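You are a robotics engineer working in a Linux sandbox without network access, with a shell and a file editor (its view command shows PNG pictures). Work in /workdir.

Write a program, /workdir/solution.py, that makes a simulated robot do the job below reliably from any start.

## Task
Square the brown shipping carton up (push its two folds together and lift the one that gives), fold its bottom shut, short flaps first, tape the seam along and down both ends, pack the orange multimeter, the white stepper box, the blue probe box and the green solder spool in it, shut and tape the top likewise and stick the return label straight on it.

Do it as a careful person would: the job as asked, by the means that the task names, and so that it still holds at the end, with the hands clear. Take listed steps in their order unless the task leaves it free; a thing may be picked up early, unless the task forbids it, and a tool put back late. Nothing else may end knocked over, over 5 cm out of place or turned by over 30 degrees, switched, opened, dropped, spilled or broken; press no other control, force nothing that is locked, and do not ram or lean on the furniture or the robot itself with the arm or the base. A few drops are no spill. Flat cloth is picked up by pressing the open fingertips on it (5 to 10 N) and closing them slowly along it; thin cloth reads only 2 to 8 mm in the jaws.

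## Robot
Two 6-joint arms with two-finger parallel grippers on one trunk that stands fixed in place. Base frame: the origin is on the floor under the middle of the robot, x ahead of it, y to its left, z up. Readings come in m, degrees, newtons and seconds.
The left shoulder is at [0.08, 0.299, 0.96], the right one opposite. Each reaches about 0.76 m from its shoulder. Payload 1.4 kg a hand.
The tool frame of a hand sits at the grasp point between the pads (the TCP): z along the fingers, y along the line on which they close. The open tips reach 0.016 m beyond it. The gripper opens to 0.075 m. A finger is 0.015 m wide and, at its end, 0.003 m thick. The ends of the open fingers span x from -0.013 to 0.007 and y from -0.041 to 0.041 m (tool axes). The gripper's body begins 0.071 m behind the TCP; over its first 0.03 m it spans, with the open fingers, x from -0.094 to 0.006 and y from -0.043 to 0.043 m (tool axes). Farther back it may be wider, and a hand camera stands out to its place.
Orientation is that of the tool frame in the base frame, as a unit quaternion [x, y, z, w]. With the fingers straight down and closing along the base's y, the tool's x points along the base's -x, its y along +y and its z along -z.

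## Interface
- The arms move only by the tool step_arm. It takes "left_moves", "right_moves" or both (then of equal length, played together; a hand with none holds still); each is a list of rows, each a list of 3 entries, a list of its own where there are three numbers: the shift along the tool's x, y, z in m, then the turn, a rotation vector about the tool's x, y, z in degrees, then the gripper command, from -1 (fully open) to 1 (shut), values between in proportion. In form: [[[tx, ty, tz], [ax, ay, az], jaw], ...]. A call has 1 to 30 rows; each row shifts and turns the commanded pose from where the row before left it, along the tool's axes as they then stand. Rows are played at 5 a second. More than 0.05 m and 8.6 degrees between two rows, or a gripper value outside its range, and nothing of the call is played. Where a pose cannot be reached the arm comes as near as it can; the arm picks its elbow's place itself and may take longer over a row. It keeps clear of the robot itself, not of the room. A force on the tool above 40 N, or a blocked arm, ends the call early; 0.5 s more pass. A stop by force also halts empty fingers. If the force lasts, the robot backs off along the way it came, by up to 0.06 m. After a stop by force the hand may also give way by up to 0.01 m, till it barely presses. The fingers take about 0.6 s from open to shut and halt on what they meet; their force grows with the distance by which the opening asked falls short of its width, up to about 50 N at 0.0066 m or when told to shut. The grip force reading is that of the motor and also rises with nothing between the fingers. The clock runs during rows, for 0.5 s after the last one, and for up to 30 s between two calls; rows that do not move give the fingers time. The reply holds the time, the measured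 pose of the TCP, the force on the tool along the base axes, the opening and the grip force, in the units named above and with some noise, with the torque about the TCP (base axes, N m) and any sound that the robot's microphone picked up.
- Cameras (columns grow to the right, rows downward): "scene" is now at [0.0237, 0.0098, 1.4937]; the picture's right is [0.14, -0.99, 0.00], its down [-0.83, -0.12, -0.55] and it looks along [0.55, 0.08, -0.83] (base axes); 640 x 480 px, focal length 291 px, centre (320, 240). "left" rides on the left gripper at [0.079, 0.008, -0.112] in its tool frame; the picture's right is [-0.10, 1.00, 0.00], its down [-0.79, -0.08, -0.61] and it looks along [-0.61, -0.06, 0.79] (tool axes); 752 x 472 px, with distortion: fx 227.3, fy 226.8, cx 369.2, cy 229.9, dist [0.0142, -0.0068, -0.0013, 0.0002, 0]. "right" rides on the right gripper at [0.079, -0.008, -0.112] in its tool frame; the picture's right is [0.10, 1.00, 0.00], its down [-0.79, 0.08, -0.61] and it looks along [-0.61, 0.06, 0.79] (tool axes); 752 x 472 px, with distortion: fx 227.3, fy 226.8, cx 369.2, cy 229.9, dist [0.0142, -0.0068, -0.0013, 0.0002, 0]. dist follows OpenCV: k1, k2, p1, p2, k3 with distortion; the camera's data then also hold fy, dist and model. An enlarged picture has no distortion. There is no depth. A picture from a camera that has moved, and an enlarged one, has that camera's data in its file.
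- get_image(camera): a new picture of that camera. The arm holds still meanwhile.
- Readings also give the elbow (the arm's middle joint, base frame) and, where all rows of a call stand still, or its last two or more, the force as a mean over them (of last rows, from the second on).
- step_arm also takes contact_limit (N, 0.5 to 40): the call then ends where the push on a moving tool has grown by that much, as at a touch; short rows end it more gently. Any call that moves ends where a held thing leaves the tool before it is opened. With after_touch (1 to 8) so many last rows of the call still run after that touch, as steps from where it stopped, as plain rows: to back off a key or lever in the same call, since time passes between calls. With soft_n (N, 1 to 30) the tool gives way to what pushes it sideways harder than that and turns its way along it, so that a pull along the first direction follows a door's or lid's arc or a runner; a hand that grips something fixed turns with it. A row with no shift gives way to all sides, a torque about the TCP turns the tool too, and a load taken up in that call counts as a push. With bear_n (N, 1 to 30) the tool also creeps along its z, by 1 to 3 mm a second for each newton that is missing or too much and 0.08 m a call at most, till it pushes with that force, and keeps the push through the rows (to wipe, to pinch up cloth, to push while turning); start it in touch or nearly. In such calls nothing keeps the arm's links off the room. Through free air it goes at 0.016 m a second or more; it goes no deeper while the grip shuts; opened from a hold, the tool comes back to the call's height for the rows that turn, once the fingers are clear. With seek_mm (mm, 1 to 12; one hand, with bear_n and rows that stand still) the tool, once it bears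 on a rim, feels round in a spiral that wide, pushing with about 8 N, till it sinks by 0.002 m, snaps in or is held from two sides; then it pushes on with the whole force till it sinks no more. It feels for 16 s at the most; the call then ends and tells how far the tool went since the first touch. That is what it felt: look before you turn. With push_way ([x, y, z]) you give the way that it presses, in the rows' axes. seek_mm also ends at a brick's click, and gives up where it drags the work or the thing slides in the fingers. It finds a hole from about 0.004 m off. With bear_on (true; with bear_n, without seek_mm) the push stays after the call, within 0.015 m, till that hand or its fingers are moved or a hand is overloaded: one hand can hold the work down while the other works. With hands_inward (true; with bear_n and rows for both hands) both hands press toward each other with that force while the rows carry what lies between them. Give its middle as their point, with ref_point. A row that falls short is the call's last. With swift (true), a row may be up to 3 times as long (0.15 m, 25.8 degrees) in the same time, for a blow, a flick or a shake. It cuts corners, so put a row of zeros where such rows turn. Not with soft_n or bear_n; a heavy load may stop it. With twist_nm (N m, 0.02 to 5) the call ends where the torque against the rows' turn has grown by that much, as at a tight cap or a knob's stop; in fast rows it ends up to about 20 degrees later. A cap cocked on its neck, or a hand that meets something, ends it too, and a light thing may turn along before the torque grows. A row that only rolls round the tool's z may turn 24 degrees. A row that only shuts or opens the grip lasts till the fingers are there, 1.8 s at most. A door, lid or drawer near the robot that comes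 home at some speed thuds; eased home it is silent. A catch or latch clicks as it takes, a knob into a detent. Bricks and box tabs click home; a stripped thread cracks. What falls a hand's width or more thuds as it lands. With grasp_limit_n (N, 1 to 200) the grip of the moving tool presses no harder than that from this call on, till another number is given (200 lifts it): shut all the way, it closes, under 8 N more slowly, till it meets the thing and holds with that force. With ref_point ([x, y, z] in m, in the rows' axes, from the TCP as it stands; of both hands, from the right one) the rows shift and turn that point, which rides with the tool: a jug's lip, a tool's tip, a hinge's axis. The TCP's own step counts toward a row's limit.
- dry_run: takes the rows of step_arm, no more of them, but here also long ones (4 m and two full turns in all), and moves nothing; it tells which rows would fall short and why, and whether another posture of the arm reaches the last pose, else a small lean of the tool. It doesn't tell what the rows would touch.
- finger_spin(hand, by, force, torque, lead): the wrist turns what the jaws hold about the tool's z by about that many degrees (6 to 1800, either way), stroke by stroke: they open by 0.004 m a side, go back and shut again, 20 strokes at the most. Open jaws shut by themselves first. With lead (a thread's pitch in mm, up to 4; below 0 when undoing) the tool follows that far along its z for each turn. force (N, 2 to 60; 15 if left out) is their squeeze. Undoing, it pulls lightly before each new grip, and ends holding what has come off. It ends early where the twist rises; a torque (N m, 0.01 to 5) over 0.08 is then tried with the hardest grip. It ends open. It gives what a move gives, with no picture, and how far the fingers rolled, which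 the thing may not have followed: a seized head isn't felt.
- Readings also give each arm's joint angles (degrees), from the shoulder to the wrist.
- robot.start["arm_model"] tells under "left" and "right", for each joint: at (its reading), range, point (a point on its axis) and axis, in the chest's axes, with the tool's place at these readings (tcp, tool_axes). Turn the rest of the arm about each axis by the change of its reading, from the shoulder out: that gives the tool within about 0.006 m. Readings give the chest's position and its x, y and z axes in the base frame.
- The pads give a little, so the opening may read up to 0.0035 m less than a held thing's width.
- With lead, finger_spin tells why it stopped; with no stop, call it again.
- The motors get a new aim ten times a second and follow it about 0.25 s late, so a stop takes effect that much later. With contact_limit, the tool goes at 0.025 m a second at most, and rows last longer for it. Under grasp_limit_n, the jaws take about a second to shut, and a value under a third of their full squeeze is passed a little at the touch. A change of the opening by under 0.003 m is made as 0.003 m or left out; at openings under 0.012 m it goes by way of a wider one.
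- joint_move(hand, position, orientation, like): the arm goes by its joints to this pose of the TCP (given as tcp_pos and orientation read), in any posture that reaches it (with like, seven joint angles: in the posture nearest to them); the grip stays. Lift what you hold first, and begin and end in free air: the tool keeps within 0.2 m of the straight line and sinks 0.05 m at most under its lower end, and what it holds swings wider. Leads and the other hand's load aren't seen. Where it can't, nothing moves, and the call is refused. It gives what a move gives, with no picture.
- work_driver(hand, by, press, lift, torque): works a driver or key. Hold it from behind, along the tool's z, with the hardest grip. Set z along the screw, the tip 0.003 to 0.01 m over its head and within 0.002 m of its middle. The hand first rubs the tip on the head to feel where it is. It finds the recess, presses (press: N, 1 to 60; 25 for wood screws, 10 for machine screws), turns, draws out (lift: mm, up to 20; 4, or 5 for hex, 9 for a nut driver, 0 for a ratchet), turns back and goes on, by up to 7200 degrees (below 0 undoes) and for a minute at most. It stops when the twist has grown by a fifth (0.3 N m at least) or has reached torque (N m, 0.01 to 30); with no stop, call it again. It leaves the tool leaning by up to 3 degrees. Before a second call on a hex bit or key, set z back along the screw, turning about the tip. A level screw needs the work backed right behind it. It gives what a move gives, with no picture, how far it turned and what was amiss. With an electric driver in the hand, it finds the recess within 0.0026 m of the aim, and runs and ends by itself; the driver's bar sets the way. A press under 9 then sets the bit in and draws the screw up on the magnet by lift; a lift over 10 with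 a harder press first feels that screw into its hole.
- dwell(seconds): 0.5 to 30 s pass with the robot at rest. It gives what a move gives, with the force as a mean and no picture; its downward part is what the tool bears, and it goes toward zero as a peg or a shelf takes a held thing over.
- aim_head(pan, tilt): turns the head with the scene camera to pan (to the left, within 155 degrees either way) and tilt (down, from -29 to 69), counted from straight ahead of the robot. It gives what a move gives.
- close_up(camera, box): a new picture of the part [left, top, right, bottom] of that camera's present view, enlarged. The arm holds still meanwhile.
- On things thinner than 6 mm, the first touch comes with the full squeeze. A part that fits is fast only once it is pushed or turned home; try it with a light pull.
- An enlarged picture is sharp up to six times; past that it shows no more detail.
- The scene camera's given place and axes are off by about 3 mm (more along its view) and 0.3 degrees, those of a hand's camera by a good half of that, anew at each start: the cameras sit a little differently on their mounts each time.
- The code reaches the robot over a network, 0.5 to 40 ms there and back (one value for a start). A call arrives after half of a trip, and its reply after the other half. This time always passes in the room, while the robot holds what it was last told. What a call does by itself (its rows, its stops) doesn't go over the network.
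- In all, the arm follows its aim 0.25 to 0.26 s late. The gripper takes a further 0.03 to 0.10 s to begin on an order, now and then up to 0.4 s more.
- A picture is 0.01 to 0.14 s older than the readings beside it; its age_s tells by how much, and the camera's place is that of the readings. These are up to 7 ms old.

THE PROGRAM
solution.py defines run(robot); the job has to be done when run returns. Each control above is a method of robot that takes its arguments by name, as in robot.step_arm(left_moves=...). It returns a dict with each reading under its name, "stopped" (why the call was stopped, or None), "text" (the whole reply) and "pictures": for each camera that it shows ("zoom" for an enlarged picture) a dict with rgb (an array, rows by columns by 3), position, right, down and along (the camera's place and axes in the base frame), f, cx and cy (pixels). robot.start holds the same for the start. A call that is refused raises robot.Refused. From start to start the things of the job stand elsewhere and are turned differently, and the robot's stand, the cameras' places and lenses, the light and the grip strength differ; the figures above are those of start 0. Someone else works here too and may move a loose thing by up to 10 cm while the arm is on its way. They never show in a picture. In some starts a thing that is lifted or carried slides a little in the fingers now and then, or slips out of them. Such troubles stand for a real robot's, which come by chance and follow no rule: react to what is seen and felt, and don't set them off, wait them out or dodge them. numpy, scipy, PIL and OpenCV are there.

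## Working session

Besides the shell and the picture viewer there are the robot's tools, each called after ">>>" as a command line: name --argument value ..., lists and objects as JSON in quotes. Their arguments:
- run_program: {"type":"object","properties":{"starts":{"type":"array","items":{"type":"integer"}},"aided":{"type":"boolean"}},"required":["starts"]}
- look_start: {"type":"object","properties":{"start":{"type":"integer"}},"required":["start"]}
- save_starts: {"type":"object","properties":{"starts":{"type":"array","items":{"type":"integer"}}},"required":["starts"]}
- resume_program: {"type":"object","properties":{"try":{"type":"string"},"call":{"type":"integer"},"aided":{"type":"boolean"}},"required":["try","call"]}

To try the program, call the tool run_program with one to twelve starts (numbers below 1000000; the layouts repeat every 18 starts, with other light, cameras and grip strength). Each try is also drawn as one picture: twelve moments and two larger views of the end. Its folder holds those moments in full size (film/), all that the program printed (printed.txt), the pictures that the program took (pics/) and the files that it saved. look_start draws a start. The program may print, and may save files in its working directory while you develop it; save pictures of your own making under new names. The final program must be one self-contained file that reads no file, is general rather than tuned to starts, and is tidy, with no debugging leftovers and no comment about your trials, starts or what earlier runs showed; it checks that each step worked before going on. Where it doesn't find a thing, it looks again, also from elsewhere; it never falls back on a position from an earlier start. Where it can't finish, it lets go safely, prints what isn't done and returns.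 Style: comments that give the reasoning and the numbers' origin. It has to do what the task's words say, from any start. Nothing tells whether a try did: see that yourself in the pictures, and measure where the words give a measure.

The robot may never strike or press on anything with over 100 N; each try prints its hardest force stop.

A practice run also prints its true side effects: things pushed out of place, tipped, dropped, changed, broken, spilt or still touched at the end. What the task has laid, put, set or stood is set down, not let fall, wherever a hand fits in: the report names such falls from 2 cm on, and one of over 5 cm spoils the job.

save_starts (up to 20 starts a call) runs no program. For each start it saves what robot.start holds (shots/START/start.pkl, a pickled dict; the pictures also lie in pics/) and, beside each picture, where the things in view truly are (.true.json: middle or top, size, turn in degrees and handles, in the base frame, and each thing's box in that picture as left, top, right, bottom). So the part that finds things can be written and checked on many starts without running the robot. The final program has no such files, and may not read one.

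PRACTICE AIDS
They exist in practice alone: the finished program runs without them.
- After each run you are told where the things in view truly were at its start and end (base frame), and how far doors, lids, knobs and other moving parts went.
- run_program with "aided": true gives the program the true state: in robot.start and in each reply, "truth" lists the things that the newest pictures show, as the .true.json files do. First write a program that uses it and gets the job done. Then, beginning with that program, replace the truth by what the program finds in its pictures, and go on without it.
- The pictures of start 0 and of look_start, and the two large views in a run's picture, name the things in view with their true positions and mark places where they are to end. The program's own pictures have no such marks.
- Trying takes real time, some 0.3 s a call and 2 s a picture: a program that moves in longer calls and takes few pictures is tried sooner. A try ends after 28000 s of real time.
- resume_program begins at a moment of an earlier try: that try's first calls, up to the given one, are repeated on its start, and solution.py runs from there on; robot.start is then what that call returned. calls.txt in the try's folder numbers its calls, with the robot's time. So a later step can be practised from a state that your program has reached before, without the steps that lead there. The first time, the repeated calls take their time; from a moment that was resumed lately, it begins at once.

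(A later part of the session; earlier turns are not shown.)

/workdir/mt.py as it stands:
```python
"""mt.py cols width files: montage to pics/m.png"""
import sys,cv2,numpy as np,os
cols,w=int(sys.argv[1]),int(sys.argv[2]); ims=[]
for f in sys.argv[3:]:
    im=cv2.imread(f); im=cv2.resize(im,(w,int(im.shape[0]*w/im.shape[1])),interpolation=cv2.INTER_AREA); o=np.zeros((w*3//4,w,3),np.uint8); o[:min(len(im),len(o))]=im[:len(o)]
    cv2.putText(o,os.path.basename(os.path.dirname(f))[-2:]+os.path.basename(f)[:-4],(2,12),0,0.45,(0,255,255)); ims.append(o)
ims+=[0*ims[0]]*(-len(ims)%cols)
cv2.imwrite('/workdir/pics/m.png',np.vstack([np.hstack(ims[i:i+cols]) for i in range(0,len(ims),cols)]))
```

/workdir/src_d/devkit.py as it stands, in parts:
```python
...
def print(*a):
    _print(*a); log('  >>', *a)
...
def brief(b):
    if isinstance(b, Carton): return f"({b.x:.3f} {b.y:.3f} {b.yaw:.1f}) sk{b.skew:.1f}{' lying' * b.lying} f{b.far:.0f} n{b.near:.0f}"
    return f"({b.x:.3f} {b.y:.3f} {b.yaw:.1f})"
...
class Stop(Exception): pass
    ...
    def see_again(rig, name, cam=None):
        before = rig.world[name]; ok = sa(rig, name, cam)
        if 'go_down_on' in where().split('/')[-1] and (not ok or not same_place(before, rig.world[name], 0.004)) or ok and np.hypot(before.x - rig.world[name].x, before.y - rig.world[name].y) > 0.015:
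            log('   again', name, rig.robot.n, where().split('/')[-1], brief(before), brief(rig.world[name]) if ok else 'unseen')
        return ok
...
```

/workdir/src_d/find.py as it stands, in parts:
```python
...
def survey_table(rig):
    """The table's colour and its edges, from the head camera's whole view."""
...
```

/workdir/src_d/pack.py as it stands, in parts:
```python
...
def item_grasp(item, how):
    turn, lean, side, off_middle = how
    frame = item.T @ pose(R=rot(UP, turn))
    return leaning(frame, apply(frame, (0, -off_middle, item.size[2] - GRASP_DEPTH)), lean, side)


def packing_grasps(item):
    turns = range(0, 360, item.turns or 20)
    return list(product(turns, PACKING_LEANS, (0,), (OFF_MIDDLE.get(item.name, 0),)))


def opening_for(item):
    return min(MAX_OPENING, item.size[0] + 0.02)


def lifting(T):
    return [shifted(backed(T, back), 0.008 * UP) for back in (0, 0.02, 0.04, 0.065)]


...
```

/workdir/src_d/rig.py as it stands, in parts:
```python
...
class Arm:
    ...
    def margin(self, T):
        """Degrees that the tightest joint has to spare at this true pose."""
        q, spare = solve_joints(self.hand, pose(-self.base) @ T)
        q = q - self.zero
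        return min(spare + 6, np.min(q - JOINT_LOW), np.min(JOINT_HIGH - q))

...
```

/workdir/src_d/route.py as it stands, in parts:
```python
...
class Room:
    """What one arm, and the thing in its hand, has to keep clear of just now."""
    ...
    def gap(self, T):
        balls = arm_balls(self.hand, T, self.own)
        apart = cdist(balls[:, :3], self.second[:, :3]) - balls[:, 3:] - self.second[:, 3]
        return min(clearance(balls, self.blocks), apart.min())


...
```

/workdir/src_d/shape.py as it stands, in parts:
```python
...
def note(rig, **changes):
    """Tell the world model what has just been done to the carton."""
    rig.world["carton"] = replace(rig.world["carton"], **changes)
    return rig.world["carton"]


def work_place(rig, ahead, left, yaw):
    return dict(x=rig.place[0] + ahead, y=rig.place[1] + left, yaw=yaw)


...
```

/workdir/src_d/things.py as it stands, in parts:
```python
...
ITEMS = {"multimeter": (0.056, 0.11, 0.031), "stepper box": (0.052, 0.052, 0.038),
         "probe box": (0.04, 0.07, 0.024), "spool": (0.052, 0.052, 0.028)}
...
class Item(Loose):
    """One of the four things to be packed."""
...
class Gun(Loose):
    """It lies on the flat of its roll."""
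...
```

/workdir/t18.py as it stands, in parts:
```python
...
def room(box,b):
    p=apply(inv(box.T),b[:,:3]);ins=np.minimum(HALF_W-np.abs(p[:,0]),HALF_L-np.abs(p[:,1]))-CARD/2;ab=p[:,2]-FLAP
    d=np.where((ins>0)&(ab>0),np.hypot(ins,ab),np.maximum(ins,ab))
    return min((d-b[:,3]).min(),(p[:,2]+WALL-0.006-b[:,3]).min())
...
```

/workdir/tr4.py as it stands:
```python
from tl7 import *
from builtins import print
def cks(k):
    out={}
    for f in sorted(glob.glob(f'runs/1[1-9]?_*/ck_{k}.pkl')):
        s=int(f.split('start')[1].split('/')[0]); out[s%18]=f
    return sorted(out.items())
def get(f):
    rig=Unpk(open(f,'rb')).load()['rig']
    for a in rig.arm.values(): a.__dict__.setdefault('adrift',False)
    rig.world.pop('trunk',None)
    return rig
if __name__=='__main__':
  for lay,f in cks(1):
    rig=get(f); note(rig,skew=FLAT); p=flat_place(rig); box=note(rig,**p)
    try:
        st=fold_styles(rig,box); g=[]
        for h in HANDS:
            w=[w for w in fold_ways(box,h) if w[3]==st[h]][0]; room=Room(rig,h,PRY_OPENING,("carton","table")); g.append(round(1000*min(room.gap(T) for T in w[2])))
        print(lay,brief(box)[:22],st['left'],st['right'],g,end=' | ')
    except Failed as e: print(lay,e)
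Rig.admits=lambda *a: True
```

View /workdir/pics/m.png

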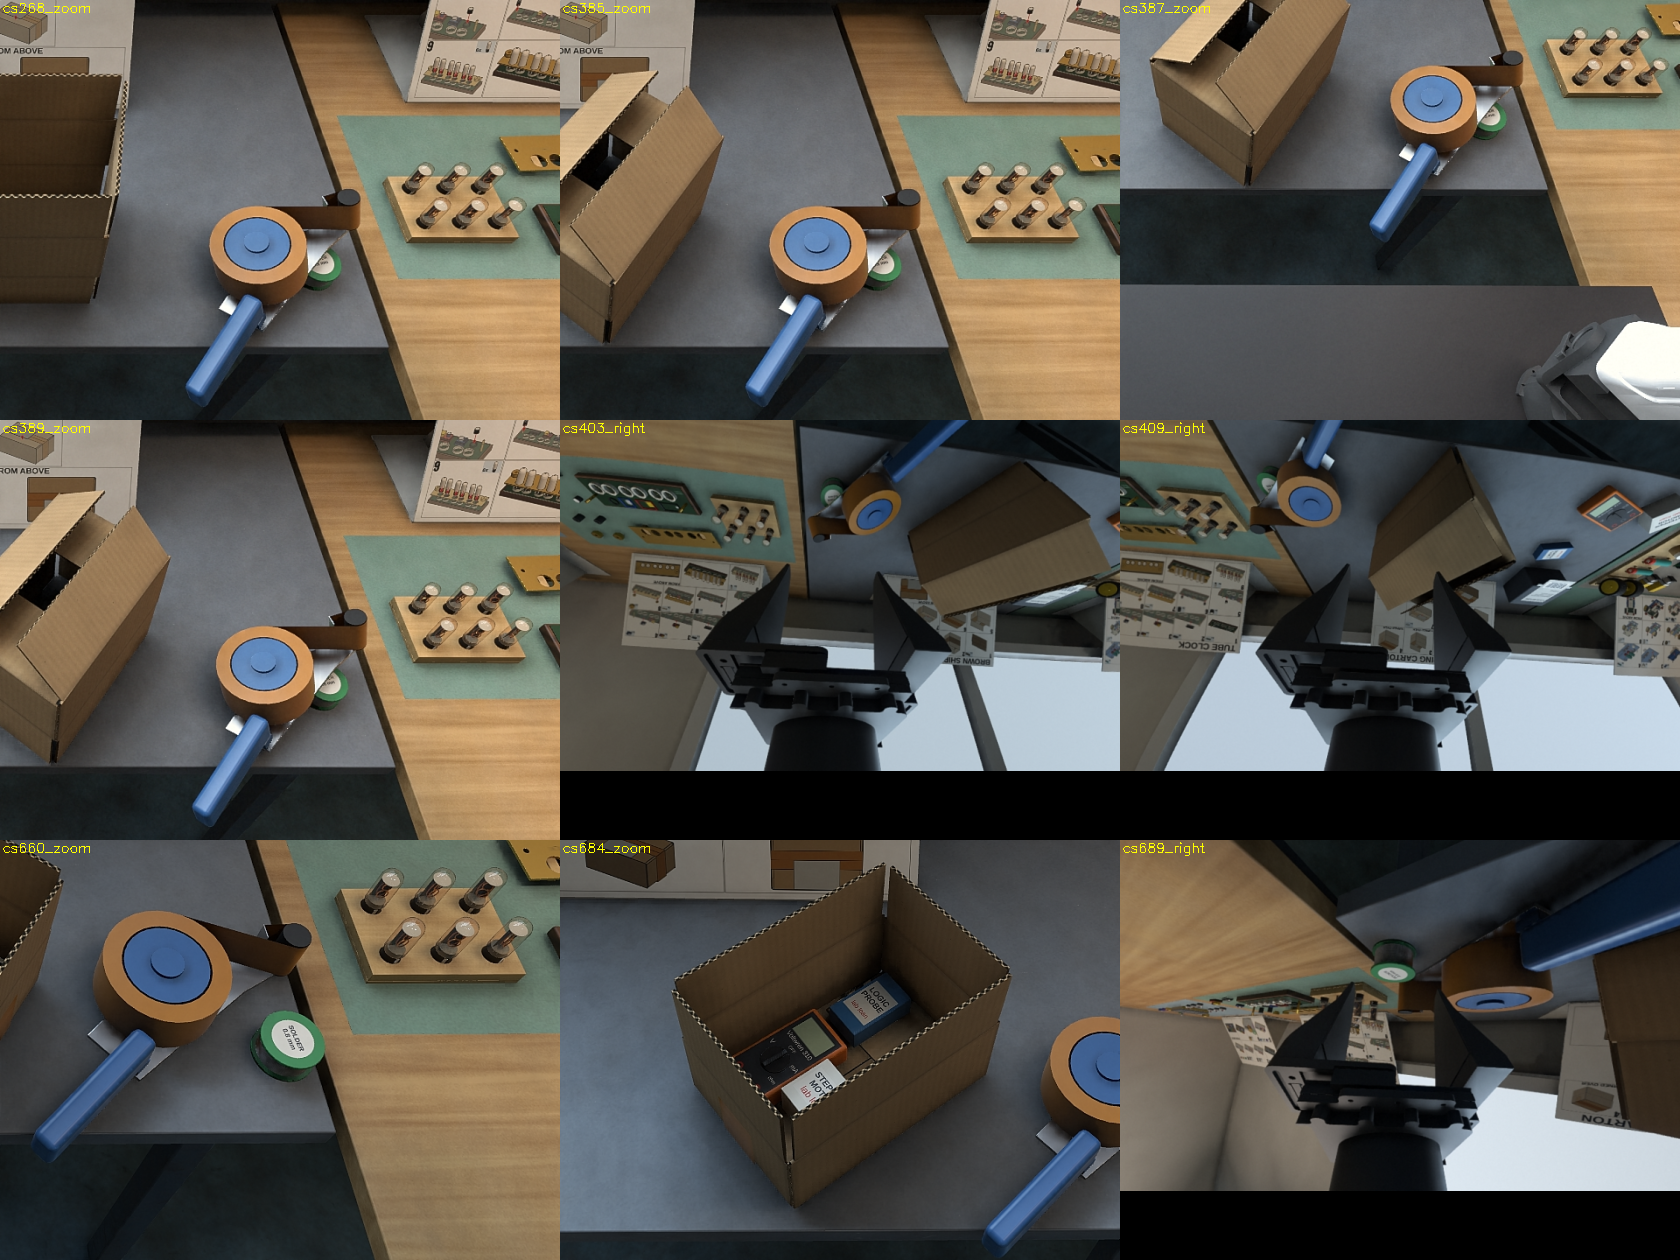

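```bash
cd /workdir && ./d.sh 'FROM, UNTIL, TRIES, VERBOSE = None, 1, 2, True'; sed -n 1,97p src/tape.py; sed -n 60,88p src/things.py; sed -n 1,88p src/route.py; sed -n 105,175p src/route.py; cat > tv3.py <<'E'
from tv1 import *
run='runs/172_start76'; f=dict(cks(12))[76%18]; print(f); rig=get(f)
rig.overview=pic(sorted(glob.glob(run+'/pics/*scene.png'))[-1]); survey_table(rig); print(rig.table_edge,rig.table_sides,{k:brief(v) for k,v in rig.world.items() if hasattr(v,'x')})
cam=pic(run+'/pics/659_zoom.png')
for n,g in (('gun',Gun(0.3,-0.17,-47)),('spool',Item(0.371,-0.354,0,'spool',ITEMS['spool']))):
    rig.world[n]=g; print(n,see_again(rig,n,cam),brief(rig.world[n]))
note(rig,**work_place(rig,-0.005,0.015,37.0))
item=rig.world['spool']; room=Room(rig,'right',opening_for(item),('spool','table'))
for how in packing_grasps(item)[::3]:
    P=[item_grasp(item,how),*lifting(item_grasp(item,how))]
    print(how[0],round(min(rig.arm['right'].margin(T) for T in P)),round(1000*min(room.gap(T) for T in P)),end=' | ')
E
python3 tv3.py
```

```text
from flaps import *

# ---- Taping ----------------------------------------------------------------------------------------------------------

# The gun's weight in N (from the arm's sag under it) and the point where it acts.
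GUN_WEIGHT, GUN_BALANCE = 4.0, vec(0.11, 0.01, 0)


def handle_grasp(tilt, along, camera_side):
    return pose((along, 0, -0.005), axes(rot(LEFT, -tilt) @ -UP, camera_side * AHEAD))


# Taping needs the camera on the roll's side of the hand. The wrist cannot turn that far where the gun is found, so
# the gun is first laid down across with the other grasp; that also clears the carton's place.
CARRY_GRASP, WORK_GRASP = handle_grasp(0, 0.02, -1), handle_grasp(15, 0.04, 1)
GUN_OPENING = 0.048
# The left hand presses the carton down with this many newtons while it is taped.
STEADYING = 11.0


def hold_gun(rig, grasp):
    """Let the arm's model know the gun in its jaws; grasp is the tool's pose in the gun's frame."""
    arm = rig.arm["right"]
    arm.hold("gun", gun_blocks(np.eye(4)), grasp)
    arm.weight, arm.weight_at, arm.push_at = GUN_WEIGHT, apply(inv(grasp), GUN_BALANCE), apply(inv(grasp), ROLLER)


@dataclass
class HeldGun:
    """The gun as it may have slid in the jaws from its grasp: along the handle, and tipping about the pads."""
    tool: np.ndarray
    grasp: np.ndarray
    along: float = 0.0
    tipped: float = 0.0
    colour = "blue"

    @property
    def slid_grasp(self):
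        return pose(self.along * AHEAD) @ self.grasp @ pose(R=rot(LEFT, self.tipped))

    def marks(self):
        return gun_marks(self.tool @ inv(self.slid_grasp))[-1:]


def see_held_gun(rig):
    """Measure how the gun sits in the jaws from the blue hub of its roll, which fills the hand camera's view."""
    cam, gun = rig.look("right"), HeldGun(rig.at("right"), WORK_GRASP)
    seen = closed(tint(rig, cam, "blue", None) > 0.65, 3) > 0
    for blurs in ((24, 12), (8, 4), (4, 2)):
        # Only the roll round the hub is sure not to be blue.
        known = grown(drawn(cam, gun), 20) & cam.rgb.any(-1)
        gun = fit(cam, seen, known, gun, dict(along=0.001, tipped=0.5), blurs)
    roller = np.linalg.norm(apply(inv(gun.slid_grasp), ROLLER) - apply(inv(WORK_GRASP), ROLLER))
    need(agreement(drawn(cam, gun), seen, known, 6) > GOOD_MATCH and roller < 0.025, "the tape gun has slid in the jaws")
    hold_gun(rig, gun.slid_grasp)


def take_gun(rig, grasp):
    find(rig, "gun")
    gun, _ = go_down_on(rig, "right", "gun", lambda gun: grasp, lambda gun, grasp: gun.T @ grasp, GUN_OPENING)
    need(abs(rig.shut("right") - HANDLE_WIDTH) < 0.004, "the right hand has missed the tape gun")
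    hold_gun(rig, grasp)
    rig.gun_home = rig.gun_home or gun
    del rig.world["gun"]
    rig.move({"right": shifted(gun.T @ grasp, 0.04 * UP)}, speed=0.008)


def put_gun(rig, gun):
    """Lay the held gun down as given; the table takes over its weight before the jaws open."""
    travel(rig, "right", shifted(gun.T @ rig.arm["right"].grasp, 0.04 * UP), speed=0.025)
    need(abs(rig.width("right") - HANDLE_WIDTH) < 0.004, "the tape gun has slipped out")
    T = gun.T @ rig.arm["right"].grasp
    rig.reach({"right": [shifted(T, 0.02 * UP), shifted(T, 0.002 * UP)]}, speed=0.008)
    rig.arm["right"].weight = 0.0
    rig.move({"right": [T] * 3})
    rig.open("right", GUN_OPENING)
    rig.world["gun"] = gun
    rig.move({"right": shifted(rig.goal("right"), 0.07 * UP)})
    park(rig, "right")


def gun_place(rig, guns, grasps, others):
    """The best of these (cost, gun) that has room among the others and that the hand can take by all the grasps."""
    ways = []
    for cost, gun in guns:
        poses = [shifted(gun.T @ grasp, up * UP) for grasp in grasps for up in (0, 0.06)]
        if on_table(rig, *apply(gun.T, ROLL)[:2], 0.9 * ROLL_RADIUS) and min(rig.arm["right"].margin(T) for T in poses) > 1:
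            gap = apart(gun, others)
            if gap > 0.006:
                for_arm = min(clearance(arm_balls("right", T, hand_balls("right", GUN_OPENING)), others) for T in poses[::2])
                ways.append((cost + 600 * max(0, 0.025 - gap) + 400 * max(0, 0.012 - for_arm), "right", poses, gun))
    while gun := best_way(rig, ways, GUN_OPENING, skip=("gun", "carton", "table"), enough=(10, 0.012)):
        if all(rig.admits("right", P) for T in gun.T @ np.array(grasps) for P in (T, backed(T, 0.06), shifted(T, 0.1 * UP))):
            return gun
        ways = [way for way in ways if way[-1] is not gun]


            return [(Block("case", T @ pose(0.0135 * UP), (length, width, 0.023), 0.005), 1), (patch(T, 0.027, 0.047, 0.101), 0)]
        if self.name == "probe box":
            return [(self.blocks()[0], 1), (patch(T, height, 0.034, 0.042), 0)]
        if self.name == "spool":
            return [(patch(T, 0.002, length, width, length / 2), 1),
                    (Block("wire", T @ pose(height / 2 * UP), (0.045, 0.045, 0.024), 0.0225), 0),
                    (patch(T, height, length, width, length / 2), 1), (patch(T, height, 0.034, 0.034, 0.017), 0)]
        return [(patch(T, height, length, width), 1)]


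class Feeder(Loose):
    """Its frame is in the middle of the label, with x away from the end that juts out."""
    height, colour, turns = FEEDER_HEIGHT, "white", 180

    def marks(self):
        return [(patch(self.T, 0, LABEL_LENGTH, LABEL_WIDTH), 1)]

    def blocks(self):
        # The label comes off on whatever brushes it, so it counts as a centimetre larger all round.
        return [Block("label", self.T, vec(LABEL_LENGTH, LABEL_WIDTH, 0) + 0.02),
                Block("feeder", self.T @ pose((0.026, 0, -FEEDER_HEIGHT / 2)), (0.118, 0.12, FEEDER_HEIGHT), 0.006)]


def gun_blocks(T):
    return [Block("roll", T @ pose(ROLL), (2 * ROLL_RADIUS, 2 * ROLL_RADIUS, 0.054), ROLL_RADIUS),
            Block("handle", T, (0.125, HANDLE_WIDTH, 0.028)), Block("head", T @ pose((0.21, -0.02, 0)), (0.07, 0.05, 0.056))]


def gun_marks(T):
from things import *

# ---- Ways through free air -------------------------------------------------------------------------------------------


def other(hand):
    return "left" if hand == "right" else "right"


class Room:
    """What one arm, and the thing in its hand, has to keep clear of just now."""

    def __init__(self, rig, hand, width=None, skip=()):
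        self.hand, self.arm = hand, rig.arm[hand]
        self.own = np.vstack([hand_balls(hand, rig.width(hand) if width is None else width), self.arm.load])
        self.blocks = [block for name, thing in rig.world.items() if name not in skip for block in thing.blocks()]
        self.blocks.append(Block("the plate that bears the arms", pose(0.8 * UP), (0.33, 0.76, 0.19)))
        second = other(hand)
        self.second = arm_balls(second, rig.goal(second), np.vstack([hand_balls(second, rig.width(second)), rig.arm[second].load]))

    def gap(self, T):
        balls = arm_balls(self.hand, T, self.own)
        apart = cdist(balls[:, :3], self.second[:, :3]) - balls[:, 3:] - self.second[:, 3]
        return min(clearance(balls, self.blocks), apart.min())


def joint_path(arm, postures):
    """Tool poses along straight lines in joint space, about 0.025 m or 5 degrees apart."""
    path = []
    for a, b in zip(postures, postures[1:]):
        count = 1 + int(np.max(np.abs(b - a) / (3, 3, 3, 5, 5, 6)))
        path += [arm.true_pose(q, 0) for q in np.linspace(a, b, count + 1)[1:]]
    return path


def travel(rig, hand, T, jaw=None, speed=0.045, wanted=0.035):
    """A long way through free air. Tipping the whole arm back about its shoulder, or lifting the hand at both ends,
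    takes it over what is in the way, and drawing the elbow in takes it round; all are used as little as will do."""
    def via(E, lift, back, drawn_in):
        q = arm.joints_for(shifted(E, lift * UP)) + vec(0, -back - drawn_in, drawn_in, 0, 0, 0)
        return np.clip(q, JOINT_LOW + 3, JOINT_HIGH - 3)

    arm = rig.arm[hand]
    T = arm.eased(T)
    need(arm.margin(T) > -2, "a pose is out of the %s arm's reach" % hand)
    room = Room(rig, hand)
    ends = room.gap(arm.goal), room.gap(T)
    best = (-np.inf, None)
    detours = product((0, 8, 18, 30), (0, 8, 18, 30), (0, 30), (0, 0.07, 0.14))
    for first, last, drawn_in, lift in sorted(detours, key=lambda detour: vec(1, 1, 1, 300) @ detour):
        vias = via(arm.goal, lift, first, drawn_in), via(T, lift, last, drawn_in)
        path = joint_path(arm, [arm.joints_for(arm.goal), *vias, arm.joints_for(T)])
        score = np.inf
        for P in path:
            # Near either end the gap need only grow with the distance from that end.
            due = min(wanted, *(gap - 0.003 + 0.3 * np.linalg.norm(P[:3, 3] - E[:3, 3]) for gap, E in zip(ends, (arm.goal, T))))
            score = min(score, room.gap(P) - due)
            if score < best[0]:
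                break
        if score > best[0]:
            best = (score, path)
        if score >= 0:
            break
    need(best[0] > -0.02, "the %s arm finds no free way" % hand)
    rig.move({hand: best[1]}, None if jaw is None else {hand: jaw}, speed=speed, turn=speed * 180, push={hand: NO_PUSH})
    # In free air friction keeps no joint more than 3 degrees behind its command.
    if np.abs(rig.lag(hand) - arm.bend).max() > 5:
        rig.go_to_aim(hand)


def draw_back(rig, hand, shift, **options):
    """Shift an empty hand, pitched if need be: near the arm's full stretch friction reads as a large force."""
    rig.move({hand: rig.arm[hand].eased(shifted(rig.goal(hand), shift), 14)}, **options)


def parked(hand):
    """High and to the side, out of the head camera's view of the table."""
    return pose((0.24, SIDE[hand] * 0.56, 1.06), axes((0.3, SIDE[hand] * 0.3, -1), (-1, 0, 0)))


def park(rig, *hands):
    for hand in hands:
        if not np.allclose(rig.goal(hand), parked(hand), atol=0.01):
            travel(rig, hand, parked(hand))
            # A stop leaves the robot's own aim up to two degrees from the one that is noted here.
            rig.go_to_aim(hand)

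Traceback (most recent call last):
  File "/workdir/tv3.py", line 2, in <module>
    run='runs/172_start76'; f=dict(cks(12))[76%18]; print(f); rig=get(f)
                              ~~~~~~~~~~~~~^^^^^^^
KeyError: 4
```

```bash
cd /workdir && sed -i 's/f=dict(cks(12))\[76%18\]/f=dict(cks(8))[76%18]/' tv3.py && python3 tv3.py; python3 - <<'E'
from tv1 import *
for k in (3,8,12): print(k,[l for l,f in cks(k)])
E
```

```text
3 [0, 1, 2, 3, 4, 5, 6, 7, 8, 9, 10, 11, 12, 13, 14, 15, 16, 17]
8 [0, 1, 2, 5, 6, 7, 8, 9, 10, 11, 12, 13, 14, 15, 16, 17]
12 [0, 1, 2, 5, 6, 7, 8, 9, 10, 11, 12, 13, 14, 15, 16, 17]Traceback (most recent call last):
  File "/workdir/tv3.py", line 2, in <module>
    run='runs/172_start76'; f=dict(cks(8))[76%18]; print(f); rig=get(f)
                              ~~~~~~~~~~~~^^^^^^^
KeyError: 4
```

```bash
cd /workdir && sed -i 's/f=dict(cks(8))\[76%18\]/f=dict(cks(3))[76%18]/; s/^note(rig,/note(rig,lying=False,under=90,/' tv3.py && cat >> tv3.py <<'E'
print()
import time
for name,skip in (('gun',('gun',)),('benches',('benches',))):
    room=Room(rig,'right',opening_for(item),('spool','table')+skip)
    print('without',name,[round(1000*min(room.gap(T) for T in [item_grasp(item,how),*lifting(item_grasp(item,how))])) for how in packing_grasps(item)[::3]])
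E
python3 tv3.py
```

```text
runs/142_start40/ck_3.pkl
0.294 [np.float64(-0.3820000000000001), np.float64(0.5840000000000001)] {'leaflet': '(0.660 0.107 -1.4)', 'carton': '(0.430 -0.001 -0.4) sk-6.3 f0 n0', 'gun': '(0.414 -0.231 5.2)', 'feeder': '(0.631 0.423 -21.4)', 'multimeter': '(0.401 0.386 -13.6)', 'stepper box': '(0.371 0.502 33.5)', 'probe box': '(0.525 0.433 -85.7)', 'spool': '(0.363 -0.358 0.0)'}
gun True (0.321 -0.178 -46.9)
spool True (0.369 -0.351 0.0)
0 39 -19 | 20 31 -21 | 40 26 -21 | 60 22 -21 | 80 20 -14 | 100 21 -10 | 120 25 -11 | 140 31 -17 | 160 37 -8 | 180 36 -10 | 200 15 -10 | 220 -8 6 | 240 -33 11 | 260 -60 8 | 280 -38 -5 | 300 -12 -21 | 320 11 -21 | 340 32 -21 | 
without gun [-19, -21, -21, -21, -14, 8, 18, 20, 20, 20, 20, 20, 18, 8, -5, -21, -21, -21]
without benches [6, -5, -10, -17, -11, -10, -11, -17, -8, -10, -10, 6, 11, 20, 20, 20, 20, 16]
```

```bash
cd /workdir && P=runs/172_start72/pics; F="$P/241_zoom.png $P/245_right.png $P/251_right.png"; for s in 71 73 75; do D=runs/172_start$s/pics; F="$F $(ls $D/2[0-9][0-9]_right.png | head -2 | tr '\n' ' ') $(ls $D/3[5-9][0-9]_right.png | head -1)"; done; python3 mt.py 3 560 $F
```

```text
ls: cannot access 'runs/172_start71/pics/3[5-9][0-9]_right.png': No such file or directory
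```

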